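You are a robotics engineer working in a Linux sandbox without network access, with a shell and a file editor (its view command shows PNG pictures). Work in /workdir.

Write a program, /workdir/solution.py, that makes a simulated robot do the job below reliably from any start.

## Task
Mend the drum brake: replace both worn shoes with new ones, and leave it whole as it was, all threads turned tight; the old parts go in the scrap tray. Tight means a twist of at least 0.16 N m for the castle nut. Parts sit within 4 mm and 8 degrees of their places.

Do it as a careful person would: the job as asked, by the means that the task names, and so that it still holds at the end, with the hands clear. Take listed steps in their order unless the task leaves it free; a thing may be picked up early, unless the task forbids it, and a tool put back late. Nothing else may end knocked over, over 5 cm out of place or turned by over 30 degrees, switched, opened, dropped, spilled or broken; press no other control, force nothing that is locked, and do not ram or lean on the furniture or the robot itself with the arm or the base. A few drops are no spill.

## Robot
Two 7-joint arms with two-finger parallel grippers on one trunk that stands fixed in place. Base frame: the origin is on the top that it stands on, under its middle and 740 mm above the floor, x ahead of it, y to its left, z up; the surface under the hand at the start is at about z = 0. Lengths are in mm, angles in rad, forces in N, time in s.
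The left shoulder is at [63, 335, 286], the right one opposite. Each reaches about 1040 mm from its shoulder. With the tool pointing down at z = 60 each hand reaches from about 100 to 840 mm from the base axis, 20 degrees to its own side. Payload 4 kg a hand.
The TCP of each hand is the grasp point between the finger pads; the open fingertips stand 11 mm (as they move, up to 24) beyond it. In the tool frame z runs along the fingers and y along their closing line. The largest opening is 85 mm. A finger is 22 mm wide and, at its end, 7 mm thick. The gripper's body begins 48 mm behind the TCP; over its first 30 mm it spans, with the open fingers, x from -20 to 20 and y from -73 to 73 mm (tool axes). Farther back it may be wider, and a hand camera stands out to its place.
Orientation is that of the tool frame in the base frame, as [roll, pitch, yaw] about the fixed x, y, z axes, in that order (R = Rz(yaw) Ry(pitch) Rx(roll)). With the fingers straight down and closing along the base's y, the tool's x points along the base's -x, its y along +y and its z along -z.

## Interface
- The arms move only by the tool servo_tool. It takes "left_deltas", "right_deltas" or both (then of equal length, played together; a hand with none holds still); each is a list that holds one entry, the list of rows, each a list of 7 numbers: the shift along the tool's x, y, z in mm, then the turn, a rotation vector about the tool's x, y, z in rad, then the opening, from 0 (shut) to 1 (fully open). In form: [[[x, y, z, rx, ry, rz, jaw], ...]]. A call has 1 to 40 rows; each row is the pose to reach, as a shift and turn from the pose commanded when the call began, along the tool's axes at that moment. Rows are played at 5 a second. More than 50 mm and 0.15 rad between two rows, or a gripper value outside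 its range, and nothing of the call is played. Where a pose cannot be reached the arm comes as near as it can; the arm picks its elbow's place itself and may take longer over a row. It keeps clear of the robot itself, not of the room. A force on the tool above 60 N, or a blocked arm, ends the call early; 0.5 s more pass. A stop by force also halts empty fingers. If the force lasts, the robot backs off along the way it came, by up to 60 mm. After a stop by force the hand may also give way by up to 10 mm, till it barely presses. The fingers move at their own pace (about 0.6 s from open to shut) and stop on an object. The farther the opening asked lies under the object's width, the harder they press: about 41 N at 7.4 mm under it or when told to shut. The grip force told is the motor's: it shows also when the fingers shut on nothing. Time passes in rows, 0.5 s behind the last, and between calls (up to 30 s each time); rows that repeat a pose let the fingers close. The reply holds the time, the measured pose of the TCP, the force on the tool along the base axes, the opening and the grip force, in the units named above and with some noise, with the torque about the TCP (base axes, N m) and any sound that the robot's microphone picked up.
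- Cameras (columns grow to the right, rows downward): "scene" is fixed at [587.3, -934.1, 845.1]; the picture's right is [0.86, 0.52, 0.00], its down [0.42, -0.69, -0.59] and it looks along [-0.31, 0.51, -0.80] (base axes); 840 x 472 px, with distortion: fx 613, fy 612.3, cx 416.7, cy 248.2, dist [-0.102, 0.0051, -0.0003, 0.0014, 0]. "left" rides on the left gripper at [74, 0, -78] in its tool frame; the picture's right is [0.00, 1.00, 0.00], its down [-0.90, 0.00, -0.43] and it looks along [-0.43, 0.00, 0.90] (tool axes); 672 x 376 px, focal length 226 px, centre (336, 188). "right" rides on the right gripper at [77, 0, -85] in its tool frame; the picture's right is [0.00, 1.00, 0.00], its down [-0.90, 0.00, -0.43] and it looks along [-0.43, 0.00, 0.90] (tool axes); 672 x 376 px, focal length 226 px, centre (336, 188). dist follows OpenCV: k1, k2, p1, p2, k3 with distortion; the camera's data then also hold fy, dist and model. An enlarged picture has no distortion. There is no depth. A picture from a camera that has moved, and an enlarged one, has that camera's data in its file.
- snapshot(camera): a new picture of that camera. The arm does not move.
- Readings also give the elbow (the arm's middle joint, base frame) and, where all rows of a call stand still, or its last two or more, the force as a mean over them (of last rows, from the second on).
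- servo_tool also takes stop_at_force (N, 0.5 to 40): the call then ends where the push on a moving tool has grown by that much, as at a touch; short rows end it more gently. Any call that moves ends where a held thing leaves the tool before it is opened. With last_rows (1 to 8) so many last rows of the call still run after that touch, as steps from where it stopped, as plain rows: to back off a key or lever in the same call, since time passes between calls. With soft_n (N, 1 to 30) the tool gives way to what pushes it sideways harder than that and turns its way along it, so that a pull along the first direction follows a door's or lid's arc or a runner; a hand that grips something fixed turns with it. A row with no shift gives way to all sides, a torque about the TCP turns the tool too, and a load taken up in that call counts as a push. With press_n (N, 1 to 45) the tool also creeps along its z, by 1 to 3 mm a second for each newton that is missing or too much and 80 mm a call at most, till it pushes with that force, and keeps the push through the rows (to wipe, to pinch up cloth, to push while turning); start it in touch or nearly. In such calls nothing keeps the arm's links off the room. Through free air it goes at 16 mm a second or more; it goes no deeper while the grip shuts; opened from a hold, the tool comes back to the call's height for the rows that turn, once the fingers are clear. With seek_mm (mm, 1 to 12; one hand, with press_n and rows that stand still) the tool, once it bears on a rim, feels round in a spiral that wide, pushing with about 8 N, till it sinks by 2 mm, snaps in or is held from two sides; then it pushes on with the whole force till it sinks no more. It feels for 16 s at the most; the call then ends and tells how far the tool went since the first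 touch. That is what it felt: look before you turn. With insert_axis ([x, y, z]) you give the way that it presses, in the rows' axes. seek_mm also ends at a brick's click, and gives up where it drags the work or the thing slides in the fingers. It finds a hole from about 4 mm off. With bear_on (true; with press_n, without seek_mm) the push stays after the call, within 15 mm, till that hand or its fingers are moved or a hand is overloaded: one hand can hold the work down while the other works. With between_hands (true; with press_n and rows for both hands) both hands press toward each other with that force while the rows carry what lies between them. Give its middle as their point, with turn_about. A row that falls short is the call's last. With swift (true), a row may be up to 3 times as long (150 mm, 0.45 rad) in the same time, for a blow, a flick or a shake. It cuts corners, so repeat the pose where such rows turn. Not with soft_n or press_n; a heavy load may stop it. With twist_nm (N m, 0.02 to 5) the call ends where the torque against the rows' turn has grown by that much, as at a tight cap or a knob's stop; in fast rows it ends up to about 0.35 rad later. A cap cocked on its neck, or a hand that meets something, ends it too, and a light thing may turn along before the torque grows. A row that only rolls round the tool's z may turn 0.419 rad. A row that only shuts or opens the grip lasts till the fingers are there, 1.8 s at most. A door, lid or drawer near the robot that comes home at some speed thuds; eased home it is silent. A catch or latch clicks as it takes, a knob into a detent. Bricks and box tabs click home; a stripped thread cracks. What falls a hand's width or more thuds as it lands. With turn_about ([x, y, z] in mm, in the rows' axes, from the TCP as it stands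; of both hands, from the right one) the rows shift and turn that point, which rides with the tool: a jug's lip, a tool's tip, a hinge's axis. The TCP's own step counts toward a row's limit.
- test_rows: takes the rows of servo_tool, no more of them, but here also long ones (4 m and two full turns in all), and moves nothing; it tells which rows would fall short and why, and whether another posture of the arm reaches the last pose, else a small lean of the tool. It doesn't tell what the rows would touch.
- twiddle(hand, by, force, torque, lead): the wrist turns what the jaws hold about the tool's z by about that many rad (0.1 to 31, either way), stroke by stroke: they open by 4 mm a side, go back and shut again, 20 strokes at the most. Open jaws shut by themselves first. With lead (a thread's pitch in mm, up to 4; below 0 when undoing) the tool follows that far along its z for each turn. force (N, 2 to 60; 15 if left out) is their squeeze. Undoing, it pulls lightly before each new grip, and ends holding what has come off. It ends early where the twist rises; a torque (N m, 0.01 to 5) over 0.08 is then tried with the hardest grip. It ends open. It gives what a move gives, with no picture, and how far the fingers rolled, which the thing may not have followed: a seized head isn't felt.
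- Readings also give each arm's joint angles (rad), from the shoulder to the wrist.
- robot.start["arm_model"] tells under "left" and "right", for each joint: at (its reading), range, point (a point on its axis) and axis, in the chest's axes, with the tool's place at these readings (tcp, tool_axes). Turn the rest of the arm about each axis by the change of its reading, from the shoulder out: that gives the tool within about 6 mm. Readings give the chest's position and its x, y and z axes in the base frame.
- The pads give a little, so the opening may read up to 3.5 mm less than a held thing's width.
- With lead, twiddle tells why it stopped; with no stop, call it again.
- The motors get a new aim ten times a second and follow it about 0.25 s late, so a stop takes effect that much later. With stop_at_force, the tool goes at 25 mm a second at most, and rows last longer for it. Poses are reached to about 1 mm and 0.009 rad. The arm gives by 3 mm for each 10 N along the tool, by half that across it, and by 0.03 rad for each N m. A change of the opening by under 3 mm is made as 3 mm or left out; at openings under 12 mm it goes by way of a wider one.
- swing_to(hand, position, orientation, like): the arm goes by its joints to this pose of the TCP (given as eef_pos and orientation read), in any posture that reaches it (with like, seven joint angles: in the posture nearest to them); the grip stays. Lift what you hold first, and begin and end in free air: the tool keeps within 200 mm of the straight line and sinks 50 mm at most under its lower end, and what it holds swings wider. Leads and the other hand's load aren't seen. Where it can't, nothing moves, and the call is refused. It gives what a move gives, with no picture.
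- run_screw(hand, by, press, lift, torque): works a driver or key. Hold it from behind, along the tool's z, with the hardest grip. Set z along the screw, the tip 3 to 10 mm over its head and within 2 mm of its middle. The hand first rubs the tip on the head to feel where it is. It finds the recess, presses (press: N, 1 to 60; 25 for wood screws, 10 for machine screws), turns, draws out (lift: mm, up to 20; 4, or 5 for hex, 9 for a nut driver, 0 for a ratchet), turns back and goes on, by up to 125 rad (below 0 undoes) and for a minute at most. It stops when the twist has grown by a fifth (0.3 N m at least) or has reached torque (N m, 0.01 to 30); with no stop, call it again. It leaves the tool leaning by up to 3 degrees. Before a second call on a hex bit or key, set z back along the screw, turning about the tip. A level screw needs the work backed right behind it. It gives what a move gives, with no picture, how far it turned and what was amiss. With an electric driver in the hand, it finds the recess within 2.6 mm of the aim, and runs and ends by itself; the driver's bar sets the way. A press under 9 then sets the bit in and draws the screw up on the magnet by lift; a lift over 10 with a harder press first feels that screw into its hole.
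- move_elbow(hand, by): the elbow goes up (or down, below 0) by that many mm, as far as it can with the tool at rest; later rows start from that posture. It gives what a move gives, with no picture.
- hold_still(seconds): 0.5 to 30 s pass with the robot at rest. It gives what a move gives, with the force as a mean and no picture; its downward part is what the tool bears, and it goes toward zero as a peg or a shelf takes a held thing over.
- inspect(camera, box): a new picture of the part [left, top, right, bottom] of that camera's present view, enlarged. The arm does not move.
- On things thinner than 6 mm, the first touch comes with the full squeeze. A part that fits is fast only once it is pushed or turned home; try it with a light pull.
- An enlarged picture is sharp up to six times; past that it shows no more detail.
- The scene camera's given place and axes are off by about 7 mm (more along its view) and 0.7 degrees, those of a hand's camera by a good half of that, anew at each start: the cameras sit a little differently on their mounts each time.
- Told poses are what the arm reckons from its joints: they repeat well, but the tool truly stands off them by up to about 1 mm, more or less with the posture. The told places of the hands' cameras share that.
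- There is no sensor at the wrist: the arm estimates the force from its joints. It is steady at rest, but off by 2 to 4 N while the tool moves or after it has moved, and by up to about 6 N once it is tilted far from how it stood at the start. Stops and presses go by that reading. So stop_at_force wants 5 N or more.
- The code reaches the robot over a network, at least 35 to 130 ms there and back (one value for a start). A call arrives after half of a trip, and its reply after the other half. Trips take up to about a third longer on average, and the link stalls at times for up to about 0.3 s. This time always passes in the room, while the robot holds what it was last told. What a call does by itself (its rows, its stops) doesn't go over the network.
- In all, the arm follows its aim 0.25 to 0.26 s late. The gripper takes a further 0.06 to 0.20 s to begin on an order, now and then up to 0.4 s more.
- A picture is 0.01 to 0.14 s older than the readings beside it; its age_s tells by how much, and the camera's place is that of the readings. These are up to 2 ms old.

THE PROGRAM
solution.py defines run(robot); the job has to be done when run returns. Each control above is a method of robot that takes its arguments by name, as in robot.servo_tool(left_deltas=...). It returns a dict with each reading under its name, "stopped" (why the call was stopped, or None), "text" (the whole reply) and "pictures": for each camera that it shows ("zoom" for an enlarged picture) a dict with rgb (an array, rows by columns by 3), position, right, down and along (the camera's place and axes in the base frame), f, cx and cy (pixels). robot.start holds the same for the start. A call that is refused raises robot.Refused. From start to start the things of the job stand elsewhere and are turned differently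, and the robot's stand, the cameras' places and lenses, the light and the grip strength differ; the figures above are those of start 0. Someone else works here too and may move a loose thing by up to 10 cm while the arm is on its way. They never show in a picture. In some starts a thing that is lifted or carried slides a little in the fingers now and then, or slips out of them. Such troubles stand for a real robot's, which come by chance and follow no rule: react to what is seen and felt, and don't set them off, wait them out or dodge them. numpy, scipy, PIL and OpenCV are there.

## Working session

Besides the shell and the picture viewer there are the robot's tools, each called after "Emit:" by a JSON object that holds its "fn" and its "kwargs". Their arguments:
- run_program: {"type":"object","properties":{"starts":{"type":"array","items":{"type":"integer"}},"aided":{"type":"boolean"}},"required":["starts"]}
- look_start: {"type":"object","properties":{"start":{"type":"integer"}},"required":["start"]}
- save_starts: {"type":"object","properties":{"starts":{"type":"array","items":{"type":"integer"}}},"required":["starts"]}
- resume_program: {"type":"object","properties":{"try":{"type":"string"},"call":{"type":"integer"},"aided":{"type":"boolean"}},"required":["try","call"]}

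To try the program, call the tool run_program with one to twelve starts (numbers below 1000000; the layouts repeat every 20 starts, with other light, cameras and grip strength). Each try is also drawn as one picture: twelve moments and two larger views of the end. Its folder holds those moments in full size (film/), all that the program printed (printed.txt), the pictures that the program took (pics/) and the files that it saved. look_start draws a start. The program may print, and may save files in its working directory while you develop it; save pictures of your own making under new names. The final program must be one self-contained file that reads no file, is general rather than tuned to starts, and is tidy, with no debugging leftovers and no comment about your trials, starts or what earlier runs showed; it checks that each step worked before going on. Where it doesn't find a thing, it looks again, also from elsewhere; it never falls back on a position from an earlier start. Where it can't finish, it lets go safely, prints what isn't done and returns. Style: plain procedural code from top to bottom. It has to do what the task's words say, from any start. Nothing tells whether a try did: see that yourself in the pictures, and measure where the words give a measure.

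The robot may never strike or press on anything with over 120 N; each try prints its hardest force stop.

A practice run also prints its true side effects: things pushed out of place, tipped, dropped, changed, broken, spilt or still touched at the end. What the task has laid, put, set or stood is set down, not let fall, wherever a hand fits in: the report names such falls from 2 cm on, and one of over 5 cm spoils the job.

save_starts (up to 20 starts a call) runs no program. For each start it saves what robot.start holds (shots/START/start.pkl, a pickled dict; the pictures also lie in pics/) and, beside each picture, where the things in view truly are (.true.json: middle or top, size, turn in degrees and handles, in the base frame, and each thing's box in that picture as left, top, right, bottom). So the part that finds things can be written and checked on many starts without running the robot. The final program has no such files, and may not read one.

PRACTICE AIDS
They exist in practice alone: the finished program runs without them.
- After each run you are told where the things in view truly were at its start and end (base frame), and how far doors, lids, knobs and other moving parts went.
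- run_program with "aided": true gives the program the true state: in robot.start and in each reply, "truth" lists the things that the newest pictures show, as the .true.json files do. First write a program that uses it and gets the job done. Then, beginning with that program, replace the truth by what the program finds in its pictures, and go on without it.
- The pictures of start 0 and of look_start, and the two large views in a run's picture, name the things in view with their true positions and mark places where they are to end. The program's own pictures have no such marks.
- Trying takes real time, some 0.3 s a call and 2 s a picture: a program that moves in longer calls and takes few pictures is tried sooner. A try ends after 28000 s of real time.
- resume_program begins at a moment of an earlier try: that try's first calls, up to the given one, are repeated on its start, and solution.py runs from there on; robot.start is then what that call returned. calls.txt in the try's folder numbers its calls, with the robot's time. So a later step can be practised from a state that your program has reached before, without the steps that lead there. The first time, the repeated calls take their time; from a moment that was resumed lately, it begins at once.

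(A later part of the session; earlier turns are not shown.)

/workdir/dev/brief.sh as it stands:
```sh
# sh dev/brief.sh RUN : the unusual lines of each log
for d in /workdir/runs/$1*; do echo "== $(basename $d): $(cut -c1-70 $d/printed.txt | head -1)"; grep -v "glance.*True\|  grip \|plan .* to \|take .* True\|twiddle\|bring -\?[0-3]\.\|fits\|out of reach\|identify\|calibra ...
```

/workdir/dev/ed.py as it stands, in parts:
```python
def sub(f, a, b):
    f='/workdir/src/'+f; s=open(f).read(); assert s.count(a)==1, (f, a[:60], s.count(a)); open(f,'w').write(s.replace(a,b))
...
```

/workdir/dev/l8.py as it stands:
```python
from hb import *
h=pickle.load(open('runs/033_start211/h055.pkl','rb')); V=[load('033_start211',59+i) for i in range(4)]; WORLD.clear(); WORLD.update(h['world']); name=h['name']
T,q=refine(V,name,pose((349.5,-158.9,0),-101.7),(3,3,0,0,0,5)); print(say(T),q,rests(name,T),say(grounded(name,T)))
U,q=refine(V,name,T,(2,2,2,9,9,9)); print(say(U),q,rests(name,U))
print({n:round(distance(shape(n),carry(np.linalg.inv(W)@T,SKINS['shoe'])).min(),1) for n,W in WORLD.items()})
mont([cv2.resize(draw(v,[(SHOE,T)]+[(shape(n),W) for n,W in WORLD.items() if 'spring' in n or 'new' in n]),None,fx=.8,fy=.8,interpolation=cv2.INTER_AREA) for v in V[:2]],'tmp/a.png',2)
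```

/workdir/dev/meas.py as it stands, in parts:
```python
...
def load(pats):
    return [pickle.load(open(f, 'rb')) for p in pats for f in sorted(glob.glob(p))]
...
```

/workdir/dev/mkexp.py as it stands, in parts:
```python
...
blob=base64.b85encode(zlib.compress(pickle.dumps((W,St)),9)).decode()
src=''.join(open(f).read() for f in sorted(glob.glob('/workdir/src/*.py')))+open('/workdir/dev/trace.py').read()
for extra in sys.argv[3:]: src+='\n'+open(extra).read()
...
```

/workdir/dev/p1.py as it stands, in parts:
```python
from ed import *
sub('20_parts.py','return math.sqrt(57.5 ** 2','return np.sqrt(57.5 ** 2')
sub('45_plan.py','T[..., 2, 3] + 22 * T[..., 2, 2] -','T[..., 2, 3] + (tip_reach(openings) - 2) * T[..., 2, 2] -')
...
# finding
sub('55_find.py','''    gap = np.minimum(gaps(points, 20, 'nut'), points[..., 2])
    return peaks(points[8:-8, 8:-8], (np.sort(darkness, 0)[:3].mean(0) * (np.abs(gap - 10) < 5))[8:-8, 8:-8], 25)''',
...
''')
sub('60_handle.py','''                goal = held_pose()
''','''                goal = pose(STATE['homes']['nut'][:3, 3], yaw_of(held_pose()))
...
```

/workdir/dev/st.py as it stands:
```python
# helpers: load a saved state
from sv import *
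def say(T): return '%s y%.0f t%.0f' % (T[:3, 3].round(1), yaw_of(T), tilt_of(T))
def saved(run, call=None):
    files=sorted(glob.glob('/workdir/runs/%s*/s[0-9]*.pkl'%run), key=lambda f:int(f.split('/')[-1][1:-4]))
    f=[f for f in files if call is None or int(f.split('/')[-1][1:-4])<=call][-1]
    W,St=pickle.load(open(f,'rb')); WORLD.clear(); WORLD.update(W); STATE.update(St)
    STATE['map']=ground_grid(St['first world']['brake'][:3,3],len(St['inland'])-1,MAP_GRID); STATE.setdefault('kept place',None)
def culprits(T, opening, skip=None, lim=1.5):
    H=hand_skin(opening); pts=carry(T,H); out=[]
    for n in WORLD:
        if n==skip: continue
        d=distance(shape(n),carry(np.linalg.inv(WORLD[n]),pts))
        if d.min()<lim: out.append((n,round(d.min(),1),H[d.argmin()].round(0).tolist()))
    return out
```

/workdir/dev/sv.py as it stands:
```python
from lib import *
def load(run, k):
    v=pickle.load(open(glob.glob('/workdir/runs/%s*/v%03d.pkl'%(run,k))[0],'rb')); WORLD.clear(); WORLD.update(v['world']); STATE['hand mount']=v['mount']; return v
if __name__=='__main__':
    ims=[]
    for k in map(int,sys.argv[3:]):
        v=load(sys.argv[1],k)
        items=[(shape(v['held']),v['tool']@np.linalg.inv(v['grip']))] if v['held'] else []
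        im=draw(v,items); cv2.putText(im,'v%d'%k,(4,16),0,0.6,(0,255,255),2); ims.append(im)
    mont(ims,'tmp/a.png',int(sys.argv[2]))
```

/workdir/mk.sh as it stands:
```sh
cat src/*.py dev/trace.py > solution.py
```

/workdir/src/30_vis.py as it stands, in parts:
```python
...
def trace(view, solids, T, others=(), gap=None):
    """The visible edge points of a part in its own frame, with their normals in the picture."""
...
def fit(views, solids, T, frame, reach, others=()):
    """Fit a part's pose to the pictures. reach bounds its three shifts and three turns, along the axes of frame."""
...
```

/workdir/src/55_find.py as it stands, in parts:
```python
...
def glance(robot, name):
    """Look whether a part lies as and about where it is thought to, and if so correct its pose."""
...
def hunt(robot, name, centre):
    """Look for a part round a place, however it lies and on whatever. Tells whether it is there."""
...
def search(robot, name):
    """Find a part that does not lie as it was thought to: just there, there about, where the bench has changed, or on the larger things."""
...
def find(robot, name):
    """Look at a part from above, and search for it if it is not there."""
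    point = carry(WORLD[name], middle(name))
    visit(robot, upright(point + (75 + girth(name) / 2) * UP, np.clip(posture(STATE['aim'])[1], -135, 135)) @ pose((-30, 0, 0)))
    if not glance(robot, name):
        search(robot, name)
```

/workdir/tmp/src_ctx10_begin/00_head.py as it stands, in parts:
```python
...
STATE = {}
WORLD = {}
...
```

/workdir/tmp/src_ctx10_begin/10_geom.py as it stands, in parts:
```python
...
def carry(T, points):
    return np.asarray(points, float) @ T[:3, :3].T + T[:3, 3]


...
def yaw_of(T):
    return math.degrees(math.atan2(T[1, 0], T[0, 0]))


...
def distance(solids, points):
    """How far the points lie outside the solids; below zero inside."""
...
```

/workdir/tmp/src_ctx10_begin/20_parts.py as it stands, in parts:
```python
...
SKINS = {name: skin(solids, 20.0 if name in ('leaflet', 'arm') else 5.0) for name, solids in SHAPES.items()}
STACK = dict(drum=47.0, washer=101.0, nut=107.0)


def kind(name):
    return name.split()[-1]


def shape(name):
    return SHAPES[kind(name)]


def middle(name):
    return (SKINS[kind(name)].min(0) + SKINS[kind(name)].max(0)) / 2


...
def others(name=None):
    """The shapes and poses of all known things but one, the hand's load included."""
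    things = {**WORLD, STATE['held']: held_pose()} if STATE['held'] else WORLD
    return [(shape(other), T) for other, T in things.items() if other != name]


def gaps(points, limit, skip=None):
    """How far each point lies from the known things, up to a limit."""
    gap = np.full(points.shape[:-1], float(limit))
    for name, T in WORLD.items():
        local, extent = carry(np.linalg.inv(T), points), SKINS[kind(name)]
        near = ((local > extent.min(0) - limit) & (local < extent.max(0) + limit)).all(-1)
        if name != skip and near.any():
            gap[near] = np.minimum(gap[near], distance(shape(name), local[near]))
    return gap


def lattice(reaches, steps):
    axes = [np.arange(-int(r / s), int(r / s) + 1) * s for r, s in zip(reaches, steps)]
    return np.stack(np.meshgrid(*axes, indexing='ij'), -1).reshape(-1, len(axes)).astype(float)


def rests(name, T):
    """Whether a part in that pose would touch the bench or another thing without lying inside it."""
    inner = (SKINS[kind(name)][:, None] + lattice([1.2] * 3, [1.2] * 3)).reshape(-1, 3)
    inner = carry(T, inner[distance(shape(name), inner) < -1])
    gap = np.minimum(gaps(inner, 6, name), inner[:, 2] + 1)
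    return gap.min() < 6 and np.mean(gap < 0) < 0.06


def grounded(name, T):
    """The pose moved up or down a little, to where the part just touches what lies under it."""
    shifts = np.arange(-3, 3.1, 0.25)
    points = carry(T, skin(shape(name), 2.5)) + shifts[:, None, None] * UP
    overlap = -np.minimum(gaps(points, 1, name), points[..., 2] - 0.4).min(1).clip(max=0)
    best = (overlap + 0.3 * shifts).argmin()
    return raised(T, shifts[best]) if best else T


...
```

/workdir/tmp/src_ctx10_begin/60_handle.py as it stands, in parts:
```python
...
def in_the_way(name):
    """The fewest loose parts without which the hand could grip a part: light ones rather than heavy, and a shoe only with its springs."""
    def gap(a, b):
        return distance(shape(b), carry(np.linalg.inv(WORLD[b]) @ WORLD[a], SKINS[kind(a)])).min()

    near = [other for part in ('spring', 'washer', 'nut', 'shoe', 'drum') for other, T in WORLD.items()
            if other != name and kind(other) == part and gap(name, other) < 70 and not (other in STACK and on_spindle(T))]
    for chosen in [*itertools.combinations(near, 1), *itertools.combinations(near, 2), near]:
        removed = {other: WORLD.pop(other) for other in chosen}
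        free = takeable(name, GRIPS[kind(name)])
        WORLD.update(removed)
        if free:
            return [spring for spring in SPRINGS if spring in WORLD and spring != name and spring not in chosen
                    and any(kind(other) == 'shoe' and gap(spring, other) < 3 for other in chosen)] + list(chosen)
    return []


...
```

View /workdir/tmp/a.png

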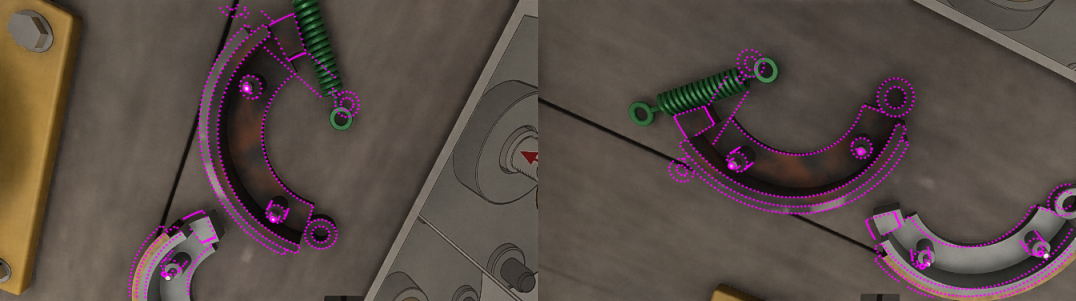

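```bash
cd /workdir && cat > /tmp/e2.py <<'E'
import sys; sys.path.insert(0,'/workdir/dev')
from ed import *
sub('20_parts.py','''STACK = dict(drum=47.0, washer=101.0, nut=107.0)
''','''STACK = dict(drum=47.0, washer=101.0, nut=107.0)
BY_WEIGHT = ('spring', 'washer', 'nut', 'shoe', 'drum')
''')
sub('20_parts.py','def gaps(points, limit, skip=None):','def gaps(points, limit, *skip):')
sub('20_parts.py','if name != skip and near.any():','if name not in skip and near.any():')
sub('20_parts.py','''def lattice(''','''def gap_between(a, b):
    return distance(shape(b), carry(np.linalg.inv(WORLD[b]) @ WORLD[a], SKINS[kind(a)])).min()


def lighter(name):
    """The loose parts that a falling part may have knocked aside."""
    kinds = BY_WEIGHT[:BY_WEIGHT.index(kind(name))] if kind(name) in BY_WEIGHT else ()
    return [other for other in WORLD if kind(other) in kinds]


def lattice(''')
sub('20_parts.py','gaps(inner, 6, name)','gaps(inner, 6, name, *lighter(name))')
sub('20_parts.py','gaps(points, 1, name)','gaps(points, 1, name, *lighter(name))')
sub('60_handle.py','''    def gap(a, b):
        return distance(shape(b), carry(np.linalg.inv(WORLD[b]) @ WORLD[a], SKINS[kind(a)])).min()

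    near = [other for part in ('spring', 'washer', 'nut', 'shoe', 'drum') for other, T in WORLD.items()
            if other != name and kind(other) == part and gap(name, other) < 70''','''    near = [other for part in BY_WEIGHT for other, T in WORLD.items()
            if other != name and kind(other) == part and gap_between(name, other) < 70''')
sub('60_handle.py','gap(spring, other) < 3','gap_between(spring, other) < 3')
sub('55_find.py','''    if not glance(robot, name):
        search(robot, name)
''','''    if not glance(robot, name):
        search(robot, name)
        for other in lighter(name):
            if gap_between(name, other) < -2:
                find(robot, other)
''')
sub('55_find.py','''"""Look at a part from above, and search for it if it is not there."""''','''"""Look at a part from above. If it is not there, search for it and for what lay where it is now."""''')
E
python3 /tmp/e2.py; grep -n "def rests" -A22 src/20_parts.py
```

```text
131:def rests(name, T):
132-    """Whether a part in that pose would touch the bench or another thing without lying inside it."""
133-    inner = (SKINS[kind(name)][:, None] + lattice([1.2] * 3, [1.2] * 3)).reshape(-1, 3)
134-    inner = carry(T, inner[distance(shape(name), inner) < -1])
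135-    gap = np.minimum(gaps(inner, 6, name, *lighter(name)), inner[:, 2] + 1)
136-    return gap.min() < 6 and np.mean(gap < 0) < 0.06
137-
138-
139-def grounded(name, T):
140-    """The pose moved up or down a little, to where the part just touches what lies under it."""
141-    shifts = np.arange(-3, 3.1, 0.25)
142-    points = carry(T, skin(shape(name), 2.5)) + shifts[:, None, None] * UP
143-    overlap = -np.minimum(gaps(points, 1, name, *lighter(name)), points[..., 2] - 0.4).min(1).clip(max=0)
144-    best = (overlap + 0.3 * shifts).argmin()
145-    return raised(T, shifts[best]) if best else T
146-
147-
148-def standing(name, turn, place):
149-    """A part's pose when it is turned like that, with its middle over the place and its lowest point on it."""
150-    points = carry(turn, SKINS[kind(name)])
151-    return shifted(turn, place - [*carry(turn, middle(name))[:2], points[:, 2].min() - 0.4])
152-
153-
```

```bash
cd /workdir && cat > /tmp/e2.py <<'E'
import sys; sys.path.insert(0,'/workdir/dev')
from ed import *
sub('20_parts.py','''    gap = np.minimum(gaps(inner, 6, name, *lighter(name)), inner[:, 2] + 1)
    return gap.min() < 6 and np.mean(gap < 0) < 0.06
''','''    to_any, to_firm = (np.minimum(gaps(inner, 6, name, *skip), inner[:, 2] + 1) for skip in ([], lighter(name)))
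    return to_any.min() < 6 and np.mean(to_firm < 0) < 0.06
''')
sub('55_find.py','''                find(robot, other)
''','''                hunt(robot, other, carry(WORLD[other], middle(other)))
''')
E
python3 /tmp/e2.py; python3 dev/l8.py | head -2; sh mk.sh; python3 -c "import ast;ast.parse(open('solution.py').read())"
```

```text
[ 349.9 -158.     0. ] y-102 t0 0.7132046686154122 True [ 349.9 -158.     0.5] y-102 t0
[ 349.8 -158.2   -0.5] y-102 t0 0.7196046425733211 True
```

Emit:
{"fn": "run_program", "kwargs": {"starts": [225,226,227,228,229,230,231,232,233,234,235,239]}}

```text
start 225: the program ran to its end; ended at 1345 s after 376 calls; force stops 0; side effects: none; picture: runs/036_start225/film.png
truly, at the start (base frame, mm): new brake shoe middle [422.0, -544.0, 14.0], turned 136.0 degrees; new brake shoe middle [642.0, -477.0, 14.0], turned 163.0 degrees; brake drum middle [297.0, -396.0, 74.0], turned -45.0 degrees; thick brass washer middle [297.0, -396.0, 104.0], turned -45.0 degrees; castle nut middle [297.0, -396.0, 114.0], turned -45.0 degrees; scrap tray top [159.0, -138.0, 4.0], turned -45.0 degrees; leaflet middle [520.0, -175.0, 133.0], turned -54.0 degrees; cork friction disc middle [658.0, -665.0, 28.0], turned -22.0 degrees; cork friction disc middle [552.0, -771.0, 28.0], turned -36.0 degrees; scrap tray middle [159.0, -138.0, 18.0], turned -45.0 degrees
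truly, at the end (base frame, mm): new brake shoe middle [274.0, -373.0, 59.0], turned 135.0 degrees; new brake shoe middle [321.0, -420.0, 59.0], turned -45.0 degrees; brake drum middle [297.0, -396.0, 74.0], turned -60.0 degrees; thick brass washer middle [297.0, -395.0, 104.0], turned -70.0 degrees; castle nut middle [297.0, -396.0, 114.0], turned 125.0 degrees; worn shoe middle [127.0, -106.0, 18.0], turned -45.0 degrees; worn shoe middle [193.0, -171.0, 18.0], turned 135.0 degrees; scrap tray top [159.0, -138.0, 4.0], turned -45.0 degrees; leaflet middle [520.0, -175.0, 133.0], turned -54.0 degrees; scrap tray middle [159.0, -138.0, 18.0], turned -45.0 degrees
The brake is mended.

start 226: the program ran to its end; ended at 1086 s after 296 calls; force stops 0; side effects: none; picture: runs/036_start226/film.png
truly, at the start (base frame, mm): new brake shoe middle [284.0, -545.0, 14.0], turned 26.0 degrees; new brake shoe middle [456.0, -394.0, 14.0], turned -144.0 degrees; brake drum middle [262.0, -361.0, 74.0], turned -45.0 degrees; thick brass washer middle [262.0, -361.0, 104.0], turned -45.0 degrees; castle nut middle [262.0, -361.0, 114.0], turned -45.0 degrees; scrap tray top [124.0, -103.0, 4.0], turned -45.0 degrees; cork friction disc middle [622.0, -629.0, 28.0], turned -22.0 degrees; leaflet middle [553.0, -177.0, 133.0], turned -39.0 degrees; cork friction disc middle [516.0, -735.0, 28.0], turned -36.0 degrees; cork friction disc middle [721.0, -728.0, 28.0], turned -50.0 degrees; black spring plate middle [615.0, -834.0, 28.0], turned -37.0 degrees
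truly, at the end (base frame, mm): new brake shoe middle [287.0, -384.0, 59.0], turned -43.0 degrees; new brake shoe middle [239.0, -338.0, 59.0], turned 135.0 degrees; brake drum middle [261.0, -361.0, 74.0], turned -45.0 degrees; thick brass washer middle [262.0, -361.0, 104.0], turned -45.0 degrees; castle nut middle [262.0, -361.0, 115.0], turned 134.0 degrees; worn shoe middle [93.0, -71.0, 18.0], turned -45.0 degrees; worn shoe middle [158.0, -137.0, 18.0], turned 135.0 degrees; scrap tray top [124.0, -103.0, 4.0], turned -45.0 degrees; scrap tray middle [124.0, -103.0, 18.0], turned -45.0 degrees; leaflet middle [553.0, -177.0, 133.0], turned -39.0 degrees
The brake is mended.

start 227: the program ran to its end; ended at 1093 s after 293 calls; force stops 0; side effects: none; picture: runs/036_start227/film.png
truly, at the start (base frame, mm): new brake shoe middle [498.0, -555.0, 14.0], turned 100.0 degrees; new brake shoe middle [514.0, -739.0, 14.0], turned -94.0 degrees; brake drum middle [368.0, -467.0, 74.0], turned -45.0 degrees; thick brass washer middle [368.0, -467.0, 104.0], turned -45.0 degrees; castle nut middle [368.0, -467.0, 114.0], turned -45.0 degrees; scrap tray top [230.0, -209.0, 4.0], turned -45.0 degrees; leaflet middle [496.0, -135.0, 133.0], turned -32.0 degrees
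truly, at the end (base frame, mm): new brake shoe middle [392.0, -490.0, 59.0], turned -45.0 degrees; new brake shoe middle [344.0, -444.0, 59.0], turned 135.0 degrees; brake drum middle [368.0, -467.0, 74.0], turned -45.0 degrees; thick brass washer middle [368.0, -466.0, 104.0], turned -44.0 degrees; castle nut middle [368.0, -467.0, 115.0], turned 134.0 degrees; worn shoe middle [198.0, -177.0, 18.0], turned -45.0 degrees; worn shoe middle [263.0, -246.0, 18.0], turned 135.0 degrees; scrap tray top [230.0, -209.0, 4.0], turned -45.0 degrees; leaflet middle [496.0, -135.0, 133.0], turned -32.0 degrees; scrap tray middle [230.0, -209.0, 18.0], turned -45.0 degrees
The brake is mended.

start 228: the program ran to its end; ended at 1091 s after 298 calls; force stops 0; side effects: none; picture: runs/036_start228/film.png
truly, at the start (base frame, mm): new brake shoe middle [472.0, -549.0, 14.0], turned -69.0 degrees; new brake shoe middle [311.0, -573.0, 14.0], turned 60.0 degrees; brake drum middle [332.0, -431.0, 74.0], turned -45.0 degrees; thick brass washer middle [332.0, -431.0, 104.0], turned -45.0 degrees; castle nut middle [332.0, -431.0, 114.0], turned -45.0 degrees; scrap tray top [194.0, -173.0, 4.0], turned -45.0 degrees; leaflet middle [554.0, -230.0, 133.0], turned -42.0 degrees
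truly, at the end (base frame, mm): new brake shoe middle [309.0, -408.0, 59.0], turned 135.0 degrees; brake drum middle [332.0, -431.0, 74.0], turned -45.0 degrees; thick brass washer middle [333.0, -431.0, 104.0], turned -45.0 degrees; castle nut middle [332.0, -431.0, 115.0], turned 131.0 degrees; worn shoe middle [163.0, -141.0, 18.0], turned -45.0 degrees; worn shoe middle [227.0, -206.0, 18.0], turned 135.0 degrees; scrap tray top [194.0, -173.0, 4.0], turned -45.0 degrees; leaflet middle [554.0, -230.0, 133.0], turned -42.0 degrees; scrap tray middle [194.0, -173.0, 18.0], turned -45.0 degrees
The brake is mended.

start 229: the program ran to its end; ended at 1086 s after 295 calls; force stops 0; side effects: none; picture: runs/036_start229/film.png
truly, at the start (base frame, mm): new brake shoe middle [300.0, -542.0, 14.0], turned -88.0 degrees; new brake shoe middle [399.0, -647.0, 14.0], turned 128.0 degrees; brake drum middle [297.0, -396.0, 74.0], turned -45.0 degrees; thick brass washer middle [297.0, -396.0, 104.0], turned -45.0 degrees; castle nut middle [297.0, -396.0, 114.0], turned -45.0 degrees; scrap tray top [159.0, -138.0, 4.0], turned -45.0 degrees; leaflet middle [429.0, -89.0, 133.0], turned -40.0 degrees; cork friction disc middle [658.0, -665.0, 28.0], turned -22.0 degrees; cork friction disc middle [552.0, -771.0, 28.0], turned -36.0 degrees
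truly, at the end (base frame, mm): brake drum middle [298.0, -396.0, 74.0], turned -45.0 degrees; thick brass washer middle [298.0, -396.0, 104.0], turned -46.0 degrees; castle nut middle [297.0, -396.0, 115.0], turned 133.0 degrees; worn shoe middle [127.0, -106.0, 18.0], turned -45.0 degrees; worn shoe middle [194.0, -170.0, 18.0], turned 136.0 degrees; scrap tray top [159.0, -138.0, 4.0], turned -45.0 degrees; leaflet middle [429.0, -89.0, 133.0], turned -40.0 degrees; scrap tray middle [159.0, -138.0, 18.0], turned -45.0 degrees
The brake is mended.

start 230: the program ran to its end; ended at 1245 s after 335 calls; force stops 0; side effects: none; picture: runs/036_start230/film.png
truly, at the start (base frame, mm): new brake shoe middle [496.0, -508.0, 14.0], turned -35.0 degrees; new brake shoe middle [329.0, -576.0, 14.0], turned 116.0 degrees; brake drum middle [297.0, -396.0, 74.0], turned -45.0 degrees; thick brass washer middle [297.0, -396.0, 104.0], turned -45.0 degrees; castle nut middle [297.0, -396.0, 114.0], turned -45.0 degrees; scrap tray top [159.0, -138.0, 4.0], turned -45.0 degrees; leaflet middle [507.0, -121.0, 133.0], turned -49.0 degrees; cork friction disc middle [658.0, -665.0, 28.0], turned -22.0 degrees; cork friction disc middle [552.0, -771.0, 28.0], turned -36.0 degrees
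truly, at the end (base frame, mm): new brake shoe middle [273.0, -373.0, 59.0], turned 135.0 degrees; new brake shoe middle [321.0, -419.0, 59.0], turned -45.0 degrees; brake drum middle [297.0, -396.0, 74.0], turned -45.0 degrees; thick brass washer middle [298.0, -396.0, 104.0], turned -45.0 degrees; castle nut middle [297.0, -396.0, 115.0], turned 133.0 degrees; worn shoe middle [128.0, -105.0, 18.0], turned -45.0 degrees; worn shoe middle [192.0, -173.0, 18.0], turned 135.0 degrees; scrap tray top [159.0, -138.0, 4.0], turned -45.0 degrees; leaflet middle [507.0, -121.0, 133.0], turned -49.0 degrees; scrap tray middle [159.0, -138.0, 18.0], turned -45.0 degrees
The brake is mended.

start 231: the program ran to its end; ended at 1106 s after 299 calls; force stops 0; side effects: none; picture: runs/036_start231/film.png
truly, at the start (base frame, mm): new brake shoe middle [375.0, -559.0, 14.0], turned 96.0 degrees; new brake shoe middle [411.0, -269.0, 14.0], turned -101.0 degrees; brake drum middle [262.0, -361.0, 74.0], turned -45.0 degrees; thick brass washer middle [262.0, -361.0, 104.0], turned -45.0 degrees; castle nut middle [262.0, -361.0, 114.0], turned -45.0 degrees; scrap tray top [124.0, -103.0, 4.0], turned -45.0 degrees; leaflet middle [535.0, -125.0, 133.0], turned -42.0 degrees
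truly, at the end (base frame, mm): new brake shoe middle [287.0, -384.0, 59.0], turned -44.0 degrees; new brake shoe middle [239.0, -338.0, 59.0], turned 135.0 degrees; brake drum middle [261.0, -360.0, 74.0], turned -45.0 degrees; thick brass washer middle [262.0, -361.0, 104.0], turned -44.0 degrees; castle nut middle [262.0, -361.0, 115.0], turned -47.0 degrees; worn shoe middle [92.0, -70.0, 18.0], turned -45.0 degrees; worn shoe middle [155.0, -135.0, 18.0], turned 137.0 degrees; scrap tray top [124.0, -103.0, 4.0], turned -45.0 degrees; scrap tray middle [124.0, -103.0, 18.0], turned -45.0 degrees; leaflet middle [535.0, -125.0, 133.0], turned -42.0 degrees
The brake is mended.

start 232: the program ran to its end; ended at 1083 s after 295 calls; force stops 0; side effects: none; picture: runs/036_start232/film.png
truly, at the start (base frame, mm): new brake shoe middle [453.0, -449.0, 14.0], turned 143.0 degrees; new brake shoe middle [364.0, -568.0, 14.0], turned -59.0 degrees; brake drum middle [297.0, -396.0, 74.0], turned -45.0 degrees; thick brass washer middle [297.0, -396.0, 104.0], turned -45.0 degrees; castle nut middle [297.0, -396.0, 114.0], turned -45.0 degrees; scrap tray top [159.0, -138.0, 4.0], turned -45.0 degrees; leaflet middle [511.0, -138.0, 133.0], turned -49.0 degrees
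truly, at the end (base frame, mm): new brake shoe middle [321.0, -419.0, 59.0], turned -45.0 degrees; new brake shoe middle [274.0, -372.0, 59.0], turned 135.0 degrees; brake drum middle [297.0, -396.0, 74.0], turned -45.0 degrees; thick brass washer middle [298.0, -396.0, 104.0], turned -46.0 degrees; castle nut middle [297.0, -396.0, 115.0], turned 131.0 degrees; worn shoe middle [127.0, -107.0, 18.0], turned -45.0 degrees; worn shoe middle [192.0, -172.0, 18.0], turned 135.0 degrees; scrap tray top [159.0, -138.0, 4.0], turned -45.0 degrees; leaflet middle [511.0, -138.0, 133.0], turned -49.0 degrees; scrap tray middle [159.0, -138.0, 18.0], turned -45.0 degrees
The brake is mended.

start 233: the program ran to its end; ended at 1164 s after 324 calls; force stops 0; side effects: none; picture: runs/036_start233/film.png
truly, at the start (base frame, mm): new brake shoe middle [261.0, -549.0, 14.0], turned 24.0 degrees; new brake shoe middle [457.0, -548.0, 14.0], turned -93.0 degrees; brake drum middle [297.0, -396.0, 74.0], turned -45.0 degrees; thick brass washer middle [297.0, -396.0, 104.0], turned -45.0 degrees; castle nut middle [297.0, -396.0, 114.0], turned -45.0 degrees; leaflet middle [467.0, -119.0, 133.0], turned -49.0 degrees; cork friction disc middle [552.0, -771.0, 28.0], turned -36.0 degrees; cork friction disc middle [658.0, -665.0, 28.0], turned -22.0 degrees
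truly, at the end (base frame, mm): new brake shoe middle [321.0, -419.0, 59.0], turned -45.0 degrees; new brake shoe middle [274.0, -372.0, 59.0], turned 135.0 degrees; brake drum middle [297.0, -396.0, 74.0], turned -45.0 degrees; thick brass washer middle [297.0, -396.0, 104.0], turned -45.0 degrees; castle nut middle [297.0, -396.0, 115.0], turned 133.0 degrees; worn shoe middle [127.0, -105.0, 18.0], turned -45.0 degrees; worn shoe middle [193.0, -171.0, 18.0], turned 135.0 degrees; scrap tray top [159.0, -138.0, 4.0], turned -45.0 degrees; leaflet middle [467.0, -119.0, 133.0], turned -49.0 degrees; scrap tray middle [159.0, -138.0, 18.0], turned -45.0 degrees
The brake is mended.

start 234: the program ran to its end; ended at 1218 s after 339 calls; force stops 0; side effects: none; picture: runs/036_start234/film.png
truly, at the start (base frame, mm): new brake shoe middle [521.0, -630.0, 14.0], turned 124.0 degrees; new brake shoe middle [307.0, -601.0, 14.0], turned -159.0 degrees; brake drum middle [368.0, -467.0, 74.0], turned -45.0 degrees; thick brass washer middle [368.0, -467.0, 104.0], turned -45.0 degrees; castle nut middle [368.0, -467.0, 114.0], turned -45.0 degrees; scrap tray top [230.0, -209.0, 4.0], turned -45.0 degrees; leaflet middle [622.0, -243.0, 133.0], turned -48.0 degrees
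truly, at the end (base frame, mm): new brake shoe middle [392.0, -490.0, 59.0], turned -45.0 degrees; brake drum middle [368.0, -467.0, 74.0], turned -45.0 degrees; thick brass washer middle [368.0, -467.0, 104.0], turned -57.0 degrees; castle nut middle [368.0, -467.0, 115.0], turned -166.0 degrees; worn shoe middle [198.0, -176.0, 18.0], turned -45.0 degrees; worn shoe middle [263.0, -242.0, 18.0], turned 135.0 degrees; scrap tray top [230.0, -209.0, 4.0], turned -45.0 degrees; leaflet middle [622.0, -243.0, 133.0], turned -48.0 degrees; scrap tray middle [230.0, -209.0, 18.0], turned -45.0 degrees
The brake is mended.

start 235: the program ran to its end; ended at 1079 s after 299 calls; force stops 0; side effects: none; picture: runs/036_start235/film.png
truly, at the start (base frame, mm): new brake shoe middle [488.0, -490.0, 14.0], turned 85.0 degrees; new brake shoe middle [408.0, -619.0, 14.0], turned -123.0 degrees; brake drum middle [297.0, -396.0, 74.0], turned -45.0 degrees; thick brass washer middle [297.0, -396.0, 104.0], turned -45.0 degrees; castle nut middle [297.0, -396.0, 114.0], turned -45.0 degrees; scrap tray top [159.0, -138.0, 4.0], turned -45.0 degrees; leaflet middle [499.0, -137.0, 133.0], turned -58.0 degrees; cork friction disc middle [552.0, -771.0, 28.0], turned -36.0 degrees
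truly, at the end (base frame, mm): new brake shoe middle [320.0, -419.0, 59.0], turned -45.0 degrees; new brake shoe middle [273.0, -373.0, 59.0], turned 136.0 degrees; brake drum middle [297.0, -396.0, 74.0], turned -45.0 degrees; thick brass washer middle [297.0, -396.0, 104.0], turned -45.0 degrees; castle nut middle [297.0, -396.0, 115.0], turned 133.0 degrees; worn shoe middle [128.0, -106.0, 18.0], turned -45.0 degrees; worn shoe middle [191.0, -168.0, 18.0], turned 135.0 degrees; scrap tray top [159.0, -138.0, 4.0], turned -45.0 degrees; leaflet middle [499.0, -137.0, 133.0], turned -58.0 degrees; scrap tray middle [159.0, -138.0, 18.0], turned -45.0 degrees
The brake is mended.

start 239: the program ran to its end; ended at 1112 s after 302 calls; force stops 0; side effects: none; picture: runs/036_start239/film.png
truly, at the start (base frame, mm): new brake shoe middle [370.0, -529.0, 14.0], turned -66.0 degrees; new brake shoe middle [491.0, -589.0, 14.0], turned 100.0 degrees; brake drum middle [297.0, -396.0, 74.0], turned -45.0 degrees; thick brass washer middle [297.0, -396.0, 104.0], turned -45.0 degrees; castle nut middle [297.0, -396.0, 114.0], turned -45.0 degrees; scrap tray top [159.0, -138.0, 4.0], turned -45.0 degrees; leaflet middle [473.0, -290.0, 133.0], turned -49.0 degrees; cork friction disc middle [658.0, -665.0, 28.0], turned -22.0 degrees; cork friction disc middle [552.0, -771.0, 28.0], turned -36.0 degrees
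truly, at the end (base frame, mm): new brake shoe middle [274.0, -373.0, 59.0], turned 135.0 degrees; new brake shoe middle [321.0, -419.0, 59.0], turned -45.0 degrees; brake drum middle [297.0, -396.0, 74.0], turned -45.0 degrees; thick brass washer middle [298.0, -396.0, 104.0], turned -45.0 degrees; castle nut middle [297.0, -396.0, 115.0], turned 132.0 degrees; worn shoe middle [127.0, -105.0, 18.0], turned -45.0 degrees; worn shoe middle [193.0, -170.0, 18.0], turned 135.0 degrees; scrap tray top [159.0, -138.0, 4.0], turned -45.0 degrees; leaflet middle [477.0, -290.0, 133.0], turned -48.0 degrees; scrap tray middle [159.0, -138.0, 18.0], turned -45.0 degrees
The brake is mended.
```

```bash
cd /workdir; cp -r src tmp/src_run036; sh dev/brief.sh 036 130 14; awk '{print}' tmp/r4_shoe.txt | wc -l; grep -v "places \[[0-9],\|places \[[0-9]\]" tmp/r4_shoe.txt | cut -c10-130
```

```text
== 036_start225: The brake is mended.
116 482 ! the held thing left the tool [333.0, -380.9, 107.6]
117 486 take second spring False w 0.0 z 150
119 489 glance second spring False [ 317.1 -374.8 128.1] y-44.6 t14.8 q 0.15 0.15 0.15 0.15 v27 
135 552 HUNT second spring [ 317. -375. 128.] True [ 317.9 -374.5 65.7] y135.5 t0.0 .28 0.33 0.71 0.71 v35 38s 
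214 750 ! the held thing left the tool [497.5, -457.8, 75.2]
214 750 bring inf F [ 1.5 -1.8 2. ]
216 753 glance second new shoe False [ 527.3 -409.1 40.8] y-130.4 t0.4 q 0.08 0.08 0.09 0.09 v51 
233 818 HUNT second new shoe [ 505. -435. 54.] True [ 577. -398.3 0.7] y-129.5 t0.4 .26 0.25 0.62 0.62 v59 127s 
320 1041 ! the held thing left the tool [379.4, -426.2, 117.4]
320 1041 bring inf F [ 0.2 -0.9 0.4]
322 1044 glance washer False [ 379.5 -426.2 92.7] y36.4 t0.1 q 0.22 0.22 0.23 0.25 v78 
339 1088 HUNT washer [ 379. -426. 96.] True [ 403.9 -433.9 0.8] y-59.8 t2.5 .13 0.14 0.48 0.49 v86 15s 
== 036_start226: The brake is mended.
== 036_start227: The brake is mended.
== 036_start228: The brake is mended.
== 036_start229: The brake is mended.
== 036_start230: The brake is mended.
283 894 take nut False w 38.1 z 86
285 897 glance nut False [ 390. -496.6 0.4] y59.9 t0.0 q 0.02 0.01 0.02 0.02 v61 
294 918 examine nut False 
311 982 HUNT nut [ 390. -497. 8.] True [ 334.2 -514.6 0.5] y50.2 t0.0 .21 0.18 0.67 0.68 v73 28s 
== 036_start231: The brake is mended.
287 904 bring 4.8 F [1. 0.7 1.3]
== 036_start232: The brake is mended.
== 036_start233: The brake is mended.
207 705 ! the held thing left the tool [354.4, -569.7, 68.2]
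207 705 bring inf F [ 2.3 -0.8 1.6]
209 708 glance first spring False [ 343.1 -560.8 45.5] y145.7 t2.5 q 0.16 0.14 0.16 0.15 v45 
226 765 HUNT first spring [ 343. -561. 45.] True [ 341.3 -571.3 5.9] y148.2 t0.0 .27 0.24 0.80 0.80 v53 31s 
== 036_start234: The brake is mended.
 51 335 bring inf F [1.3 1.7 1.7]
 53 338 glance nut False [ 460.2 -566.1 12.8] y59.8 t0.3 q 0.25 0.25 0.47 0.41 v15 
 71 379 HUNT nut [ 460. -566. 20.] True [ 457.6 -572. 0.4] y-2.0 t0.0 .28 0.27 0.77 0.77 v23 31s 
 80 430 ! the held thing left the tool [367.2, -466.5, 151.8]
 81 432 take washer False w 0.0 z 164
 83 435 glance washer False [ 367.2 -466.3 139.2] y45.1 t0.1 q 0.31 0.29 0.37 0.38 v25 
100 480 HUNT washer [ 367. -466. 142.] True [ 367.5 -466.5 100.8] y60.0 t0.3 .18 0.21 0.64 0.65 v33 16s 
== 036_start235: The brake is mended.
== 036_start239: The brake is mended.
43
205 142 second new shoe t 90 223s places [74, 1, 146] spot true 0.27 false 0.43; fit true 0.93 false 1.22
```

View /workdir/runs/036_start225/film.png

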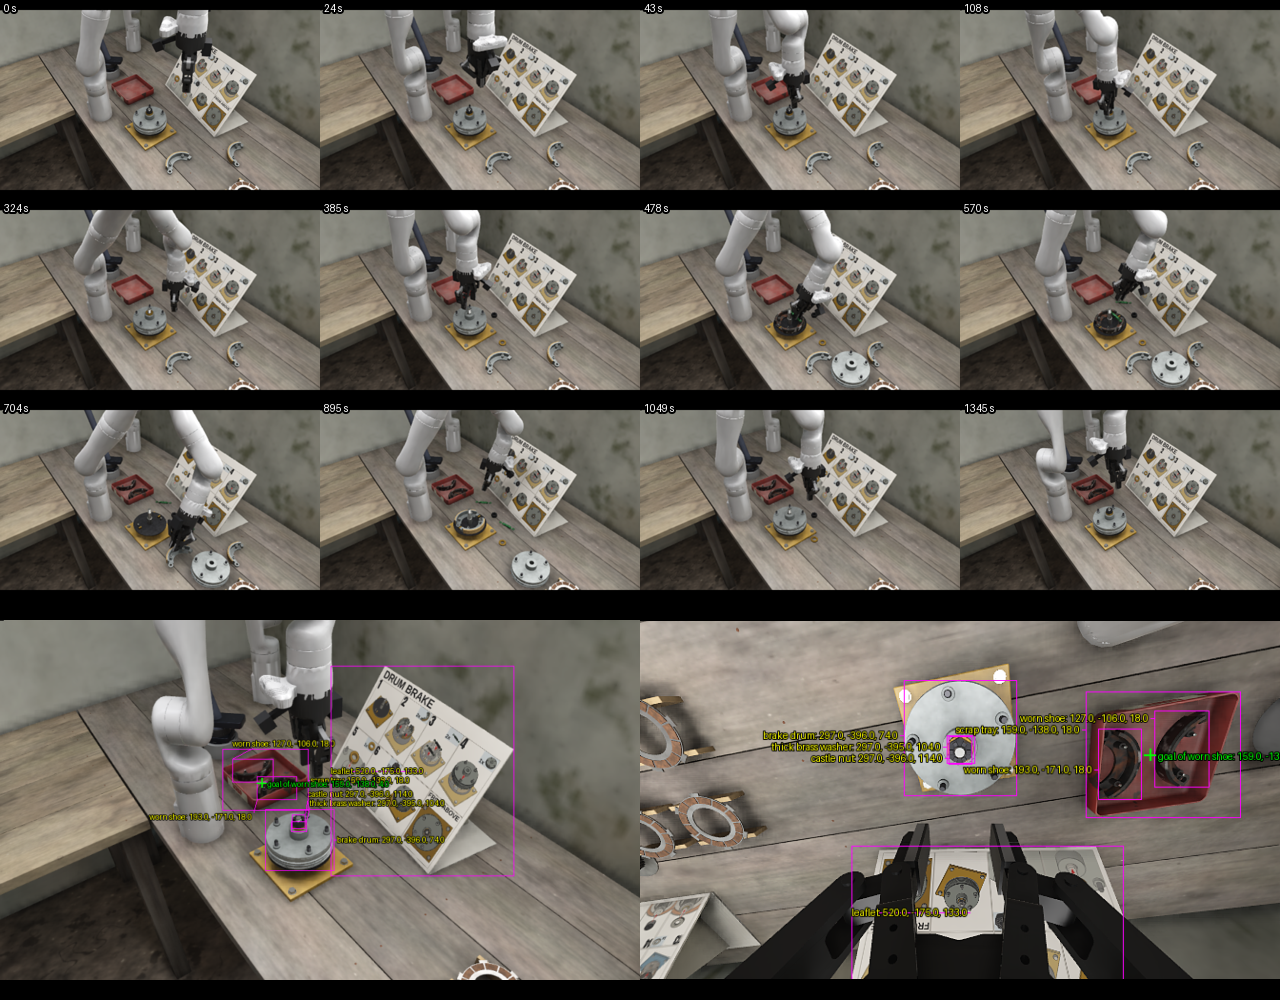

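```bash
cd /workdir && grep -v "fits\|places" runs/036_start225/log.txt | tail -26 | sed 's/ \+/ /g' | cut -c1-170; cat > dev/l9.py <<'E'
from st import *
run,name=sys.argv[1:3]; out=[]
for k in range(int(sys.argv[3]),200):
    try: v=load(run,k)
    except Exception: break
    STATE.update(held=v['held'],grip=v['grip'],tool=v['tool'])
    if name not in WORLD: continue
    T=WORLD[name]; n=len(trace(v,shape(name),T,others(name))['points'])
    if n>20:
        U,q=fit([v],shape(name),T,T,eval(sys.argv[4]),others(name)); D=np.linalg.inv(T)@U; out.append('v%d n%d %s %.0f q%.1f'%(k,n,D[:2,3].round(1),yaw_of(D),q))
print(*out,sep=' | ')
E
python3 dev/l9.py 036_start225 drum 75 "(2,2,0,0,0,25)"; python3 dev/l9.py 036_start239 leaflet 9 "(0,7,0,0,0,0)"
```

```text
312 1020 plan washer to [ 297.2 -395.8 101. ] y44.9 t0.0 G [ 0. -0. 25.] [-0. 0. -1.] post [399. -13.] [288. 0.] tight 4.1 4.1 2s
314 1026 glance washer True [ 438. -447.7 0.1] y30.0 t0.0 q 0.87 0.88 0.77 0.76 v77 
319 1038 take washer True w 29.6 z 65
320 1041 ! stopped in row 10 (right hand): the held thing left the tool; the commanded pose is now th [] [379.4, -426.2, 117.4]
320 1041 bring inf F [ 0.2 -0.9 0.4]
322 1044 glance washer False [ 379.5 -426.2 92.7] y36.4 t0.1 q 0.22 0.22 0.23 0.25 v78 
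339 1088 identify [ 403.9 -433.9 0.8] y-59.8 t2.5 q 0.72 v83 6s
339 1088 examine washer True 
339 1088 HUNT washer [ 379. -426. 96.] True [ 403.9 -433.9 0.8] y-59.8 t2.5 .13 0.14 0.48 0.49 v86 15s 
339 1088 plan washer to [ 297.2 -395.8 101. ] y44.9 t0.0 G [ 0. -0. 25.] [-0. 0. -1.] post [363. -41.] [288. 60.] tight 4.7 4.1 0s
341 1100 glance washer True [ 403.8 -434.3 0.8] y-59.8 t2.5 q 0.57 0.57 0.77 0.76 v87 
346 1113 take washer True w 30.0 z 65
349 1119 grip [ 1. -0. -2.] [ 1.8 -0.9 0. ] q 0.73 0.78 0.93 v88 w 30.0 
351 1123 bring -0.9 F [-1.9 -1.1 3.1]
355 1129 glance washer True [ 297.5 -395.7 101. ] y44.9 t0.0 q 0.91 0.92 0.84 0.83 v89 
355 1129 plan nut to [ 297.2 -395.8 118. ] y74.9 t0.0 G [-0. -0. 26.] [ 0. 0. -1.] post [335. -7.] [297. 0.] tight 2.8 0.4 0s
357 1134 glance nut True [ 389.5 -291.8 0.4] y89.9 t0.0 q 0.85 0.85 0.85 0.85 v90 
362 1147 take nut True w 23.9 z 65
365 1153 grip [ 0.3 -0. 0. ] [ 0. 0. -0.3] q 0.82 0.82 0.83 v91 w 23.9 
367 1156 bring -1.3 F [-3.4 -0.3 5.4]
368 1219 twiddle 31 [297.3, -396.1, 138.8] w 35.9 M [0.02, -0.01, 0.06] None ['fingers rolled: 15.359', 'strokes: 6']
369 1282 twiddle 31 [296.8, -395.9, 134.4] w 35.9 M [0.09, -0.18, 0.04] None ['fingers rolled: 14.312', 'strokes: 6']
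369 1282 elbow [344.0, -81.0, 472.2] [ 43. 63. 116. 138. -53. 85. -175.]
370 1335 twiddle 31 [296.8, -396.2, 132.4] w 36.3 M [-0.07, -0.1, 0.11] the twist at the wrist rose to the torque asked for ['fingers rolled: 7.854', 'strokes: 5']
373 1340 ! ['right hand out of reach, approached as far as the arm can: row 1'] [296.9, -395.2, 192.6]
375 1342 glance nut True [ 296.8 -396.1 107. ] y-55.3 t0.0 q 0.96 0.96 0.96 0.95 v92 
v76 n318 [0. 0.] -0 q0.9 | v78 n142 [-1.  -0.9] 1 q0.7 | v79 n169 [-0.2  0.7] 1 q0.9 | v80 n155 [-0.5 -0.4] -0 q0.8 | v81 n238 [ 0.5 -0.7] -0 q0.8 | v82 n186 [0.7 0.3] 0 q0.8 | v86 n31 [0.1 0.4] -25 q1.0 | v88 n136 [-0.7  0.1] -0 q0.5 | v89 n148 [-0.8  0.2] -1 q0.8 | v91 n142 [-0.4  0.8] -0 q0.4 | v92 n160 [-0.4  0.5] -3 q0.6
v9 n52 [0.  1.6] -0 q0.7 | v10 n59 [0. 1.] -0 q0.2 | v11 n59 [0.  1.8] -0 q0.9 | v12 n34 [ 0. -1.] -0 q0.8 | v19 n68 [0.  1.9] -0 q0.9 | v20 n22 [ 0.  -1.4] -0 q0.9 | v22 n50 [0.  2.6] -0 q1.0 | v23 n41 [0.  4.7] -0 q1.0 | v26 n51 [0.  0.9] -0 q1.0 | v28 n28 [ 0. -7.] -0 q0.6 | v30 n69 [ 0. -2.] -0 q0.6 | v31 n23 [ 0.  -2.1] -0 q0.9 | v32 n70 [0. 1.] -0 q0.5 | v34 n120 [ 0.  -1.5] -0 q0.9 | v41 n41 [ 0.  -1.4] -0 q0.8 | v42 n26 [0.  2.5] -0 q1.0 | v43 n30 [0. 3.] -0 q1.0 | v45 n65 [0.  4.6] -0 q0.8 | v47 n29 [ 0.  -0.2] -0 q0.1 | v48 n106 [0.  2.4] -0 q0.8 | v49 n61 [0. 2.] -0 q0.9 | v51 n57 [0. 2.] -0 q0.9 | v52 n23 [0.  2.9] -0 q1.0 | v55 n59 [0.  2.2] -0 q0.8 | v56 n67 [0.  2.8] -0 q0.7
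```

```bash
cd /workdir && for d in runs/036* runs/030*; do echo $(basename $d | cut -c10-) $(grep -B2 -A3 -m1 "twiddle 31" $d/log.txt | sed -E "s/.*twiddle 31 \[[^,]*, [^,]*, ([0-9.]*)\].*rolled: ([0-9]*\.[0-9]).*/z\1 r\2/; s/.*bring ([-0-9.]*) F.* (.*)\]/b\1 F\2/; s/.*grip \[.* ([-0-9.]+) *\] \[.*/g\1/" | grep -v "!\|glance") " | off:" $(grep "twiddle -31" $d/log.txt | sed -E "s/.*twiddle -31 \[[^,]*, [^,]*, ([0-9.]*)\].*rolled: (-[0-9]*\.[0-9]).*/z\1 r\2/"); done | head -22
```

```text
225 g0. b-1.3 F5.4 z138.8 r15.3 z134.4 r14.3 369 1282 elbow [344.0, -81.0, 472.2] [ 43. 63. 116. 138. -53. 85. -175.] z132.4 r7.8  | off: z135.9 r-13.9 z139.6 r-12.5 z147.9 r-12.5
226 g-0. b-1.5 F2.4 z138.6 r15.0 z135.8 r12.7 z132.7 r9.6  | off: z137.3 r-14.1 z139.8 r-12.5 z147.8 r-12.5
227 g0. b-1.4 F3.1 z138.2 r16.9 z134.9 r12.5 z133.0 r7.8  | off: z135.1 r-13.4 z137.5 r-12.5 z145.6 r-12.5
228 g-1. b-2.5 F3.2 z139.0 r16.9 z135.7 r12.5 z133.2 r7.8  | off: z135.9 r-13.6 z138.9 r-12.5 z146.6 r-12.5
229 g-0. b-1.2 F3.9 z137.9 r17.1 287 964 elbow [343.2, -90.1, 485.0] [ 43. 61. 115. 137. -53. 85. -175.] z134.9 r12.5 z132.8 r7.8  | off: z136.4 r-13.9 z139.8 r-12.5 z147.3 r-12.5
230 g-0. b-1.6 F z139.1 r16.0 325 1107 elbow [343.9, -84.1, 475.2] [ 43. 63. 117. 137. -53. 86. -175.] z136.4 r12.5 z133.8 r8.7  | off: z135.4 r-13.9 z138.2 r-12.5 z146.2 r-12.5
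231 g-1.2 b-2.4 F1.3 z139.1 r15.1 z136.2 r12.5 z132.8 r9.6  | off: z135.4 r-15.5 z137.8 r-12.3 z145.4 r-12.5
232 g-0.8 b-2.3 F1.6 z138.8 r15.3 z135.3 r14.3 288 1019 elbow [346.1, -85.0, 474.2] [ 43. 63. 117. 138. -54. 85. -175.] z134.0 r7.8  | off: z136.6 r-13.9 z139.2 r-12.5 z147.9 r-12.5
233 g-0. b-1.5 F4.3 z137.8 r17.1 316 1042 elbow [346.0, -85.1, 474.9] [ 43. 63. 117. 137. -53. 86. -175.] z134.1 r12.5 z132.2 r7.8  | off: z136.4 r-13.9 z139.4 r-12.5 z147.1 r-12.5
234 g-1.1 b-2.9 F z139.5 r16.9 z137.0 r12.5 z135.5 r7.8  | off: z136.1 r-13.4 z138.6 r-12.5 z146.8 r-12.5
235 g-0. b-1.3 F5.7 z139.7 r15.3 z137.8 r14.3 292 1018 elbow [349.1, -89.7, 475.9] [ 42. 62. 116. 137. -53. 86. -175.] z135.9 r7.8  | off: z135.5 r-13.9 z138.3 r-12.5 z146.6 r-12.5
239 g-0. b-1.8 F4.7 z139.2 r15.3 z135.5 r14.3 295 1050 elbow [352.0, -88.1, 468.9] [ 42. 63. 116. 137. -53. 87. -176.] z132.7 r7.8  | off: z135.7 r-13.9 z137.9 r-12.5 z145.7 r-12.5
212 g-0. b-2.0 F-0.3 z136.9 r15.3 z133.5 r14.3 280 972 elbow [346.9, -88.0, 476.1] [ 42. 62. 115. 138. -53. 85. -175.] z131.2 r7.8  | off: z135.8 r-13.9 z138.7 r-12.5 z146.9 r-12.5
213 g-1.4 b-2.3 F1.2 z139.1 r15.3 z136.6 r14.3 322 1107 elbow [345.0, -87.1, 479.0] [ 43. 62. 116. 138. -53. 85. -175.] z134.6 r7.8  | off: z135.1 r-13.9 z138.7 r-12.5 z146.6 r-12.5
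214 g-1.3 b-2.6 F1.6 z137.9 r16.9 z134.7 r12.5 305 1043 elbow [367.2, -159.9, 518.1] [ 31. 56. 97. 122. -56. 77. -175.] z132.2 r7.8  | off: z136.0 r-13.4 z138.3 r-12.5 z146.3 r-12.5
215  | off: z136.6 r-13.9 z139.9 r-12.5 z147.6 r-12.5
216 g-1. b-2.2 F4.9 z139.2 r16.9 z136.8 r12.5 z134.5 r7.8  | off: z135.5 r-13.6 z139.6 r-12.5 z147.7 r-12.5
217  | off: z135.7 r-13.9 z138.2 r-12.5 z145.8 r-12.5
218 g0. b-1.8 F6.3 z139.8 r15.3 z136.7 r14.3 314 1138 elbow [349.1, -85.0, 469.1] [ 43. 63. 117. 138. -53. 86. -175.] z134.5 r7.8  | off: z136.2 r-13.9 z139.2 r-12.5 z146.5 r-12.5
219  | off: z136.4 r-13.9 z139.9 r-12.5 z148.3 r-12.5
220 g-1.1 b-2.1 F1.2 z138.4 r15.1 z134.9 r14.4 277 954 elbow [350.0, -84.8, 467.8] [ 42. 64. 116. 138. -53. 86. -176.] z132.1 r7.8  | off: z136.4 r-13.9 z138.8 r-12.5 z146.3 r-12.5
221 g0. b-1.6 F3.5 z138.5 r16.9 z136.2 r12.5 277 961 elbow [368.0, -158.1, 516.1] [ 31. 56. 98. 122. -56. 78. -176.] z134.4 r8.1  | off: z136.1 r-13.4 z139.2 r-12.5 z147.6 r-12.5
```

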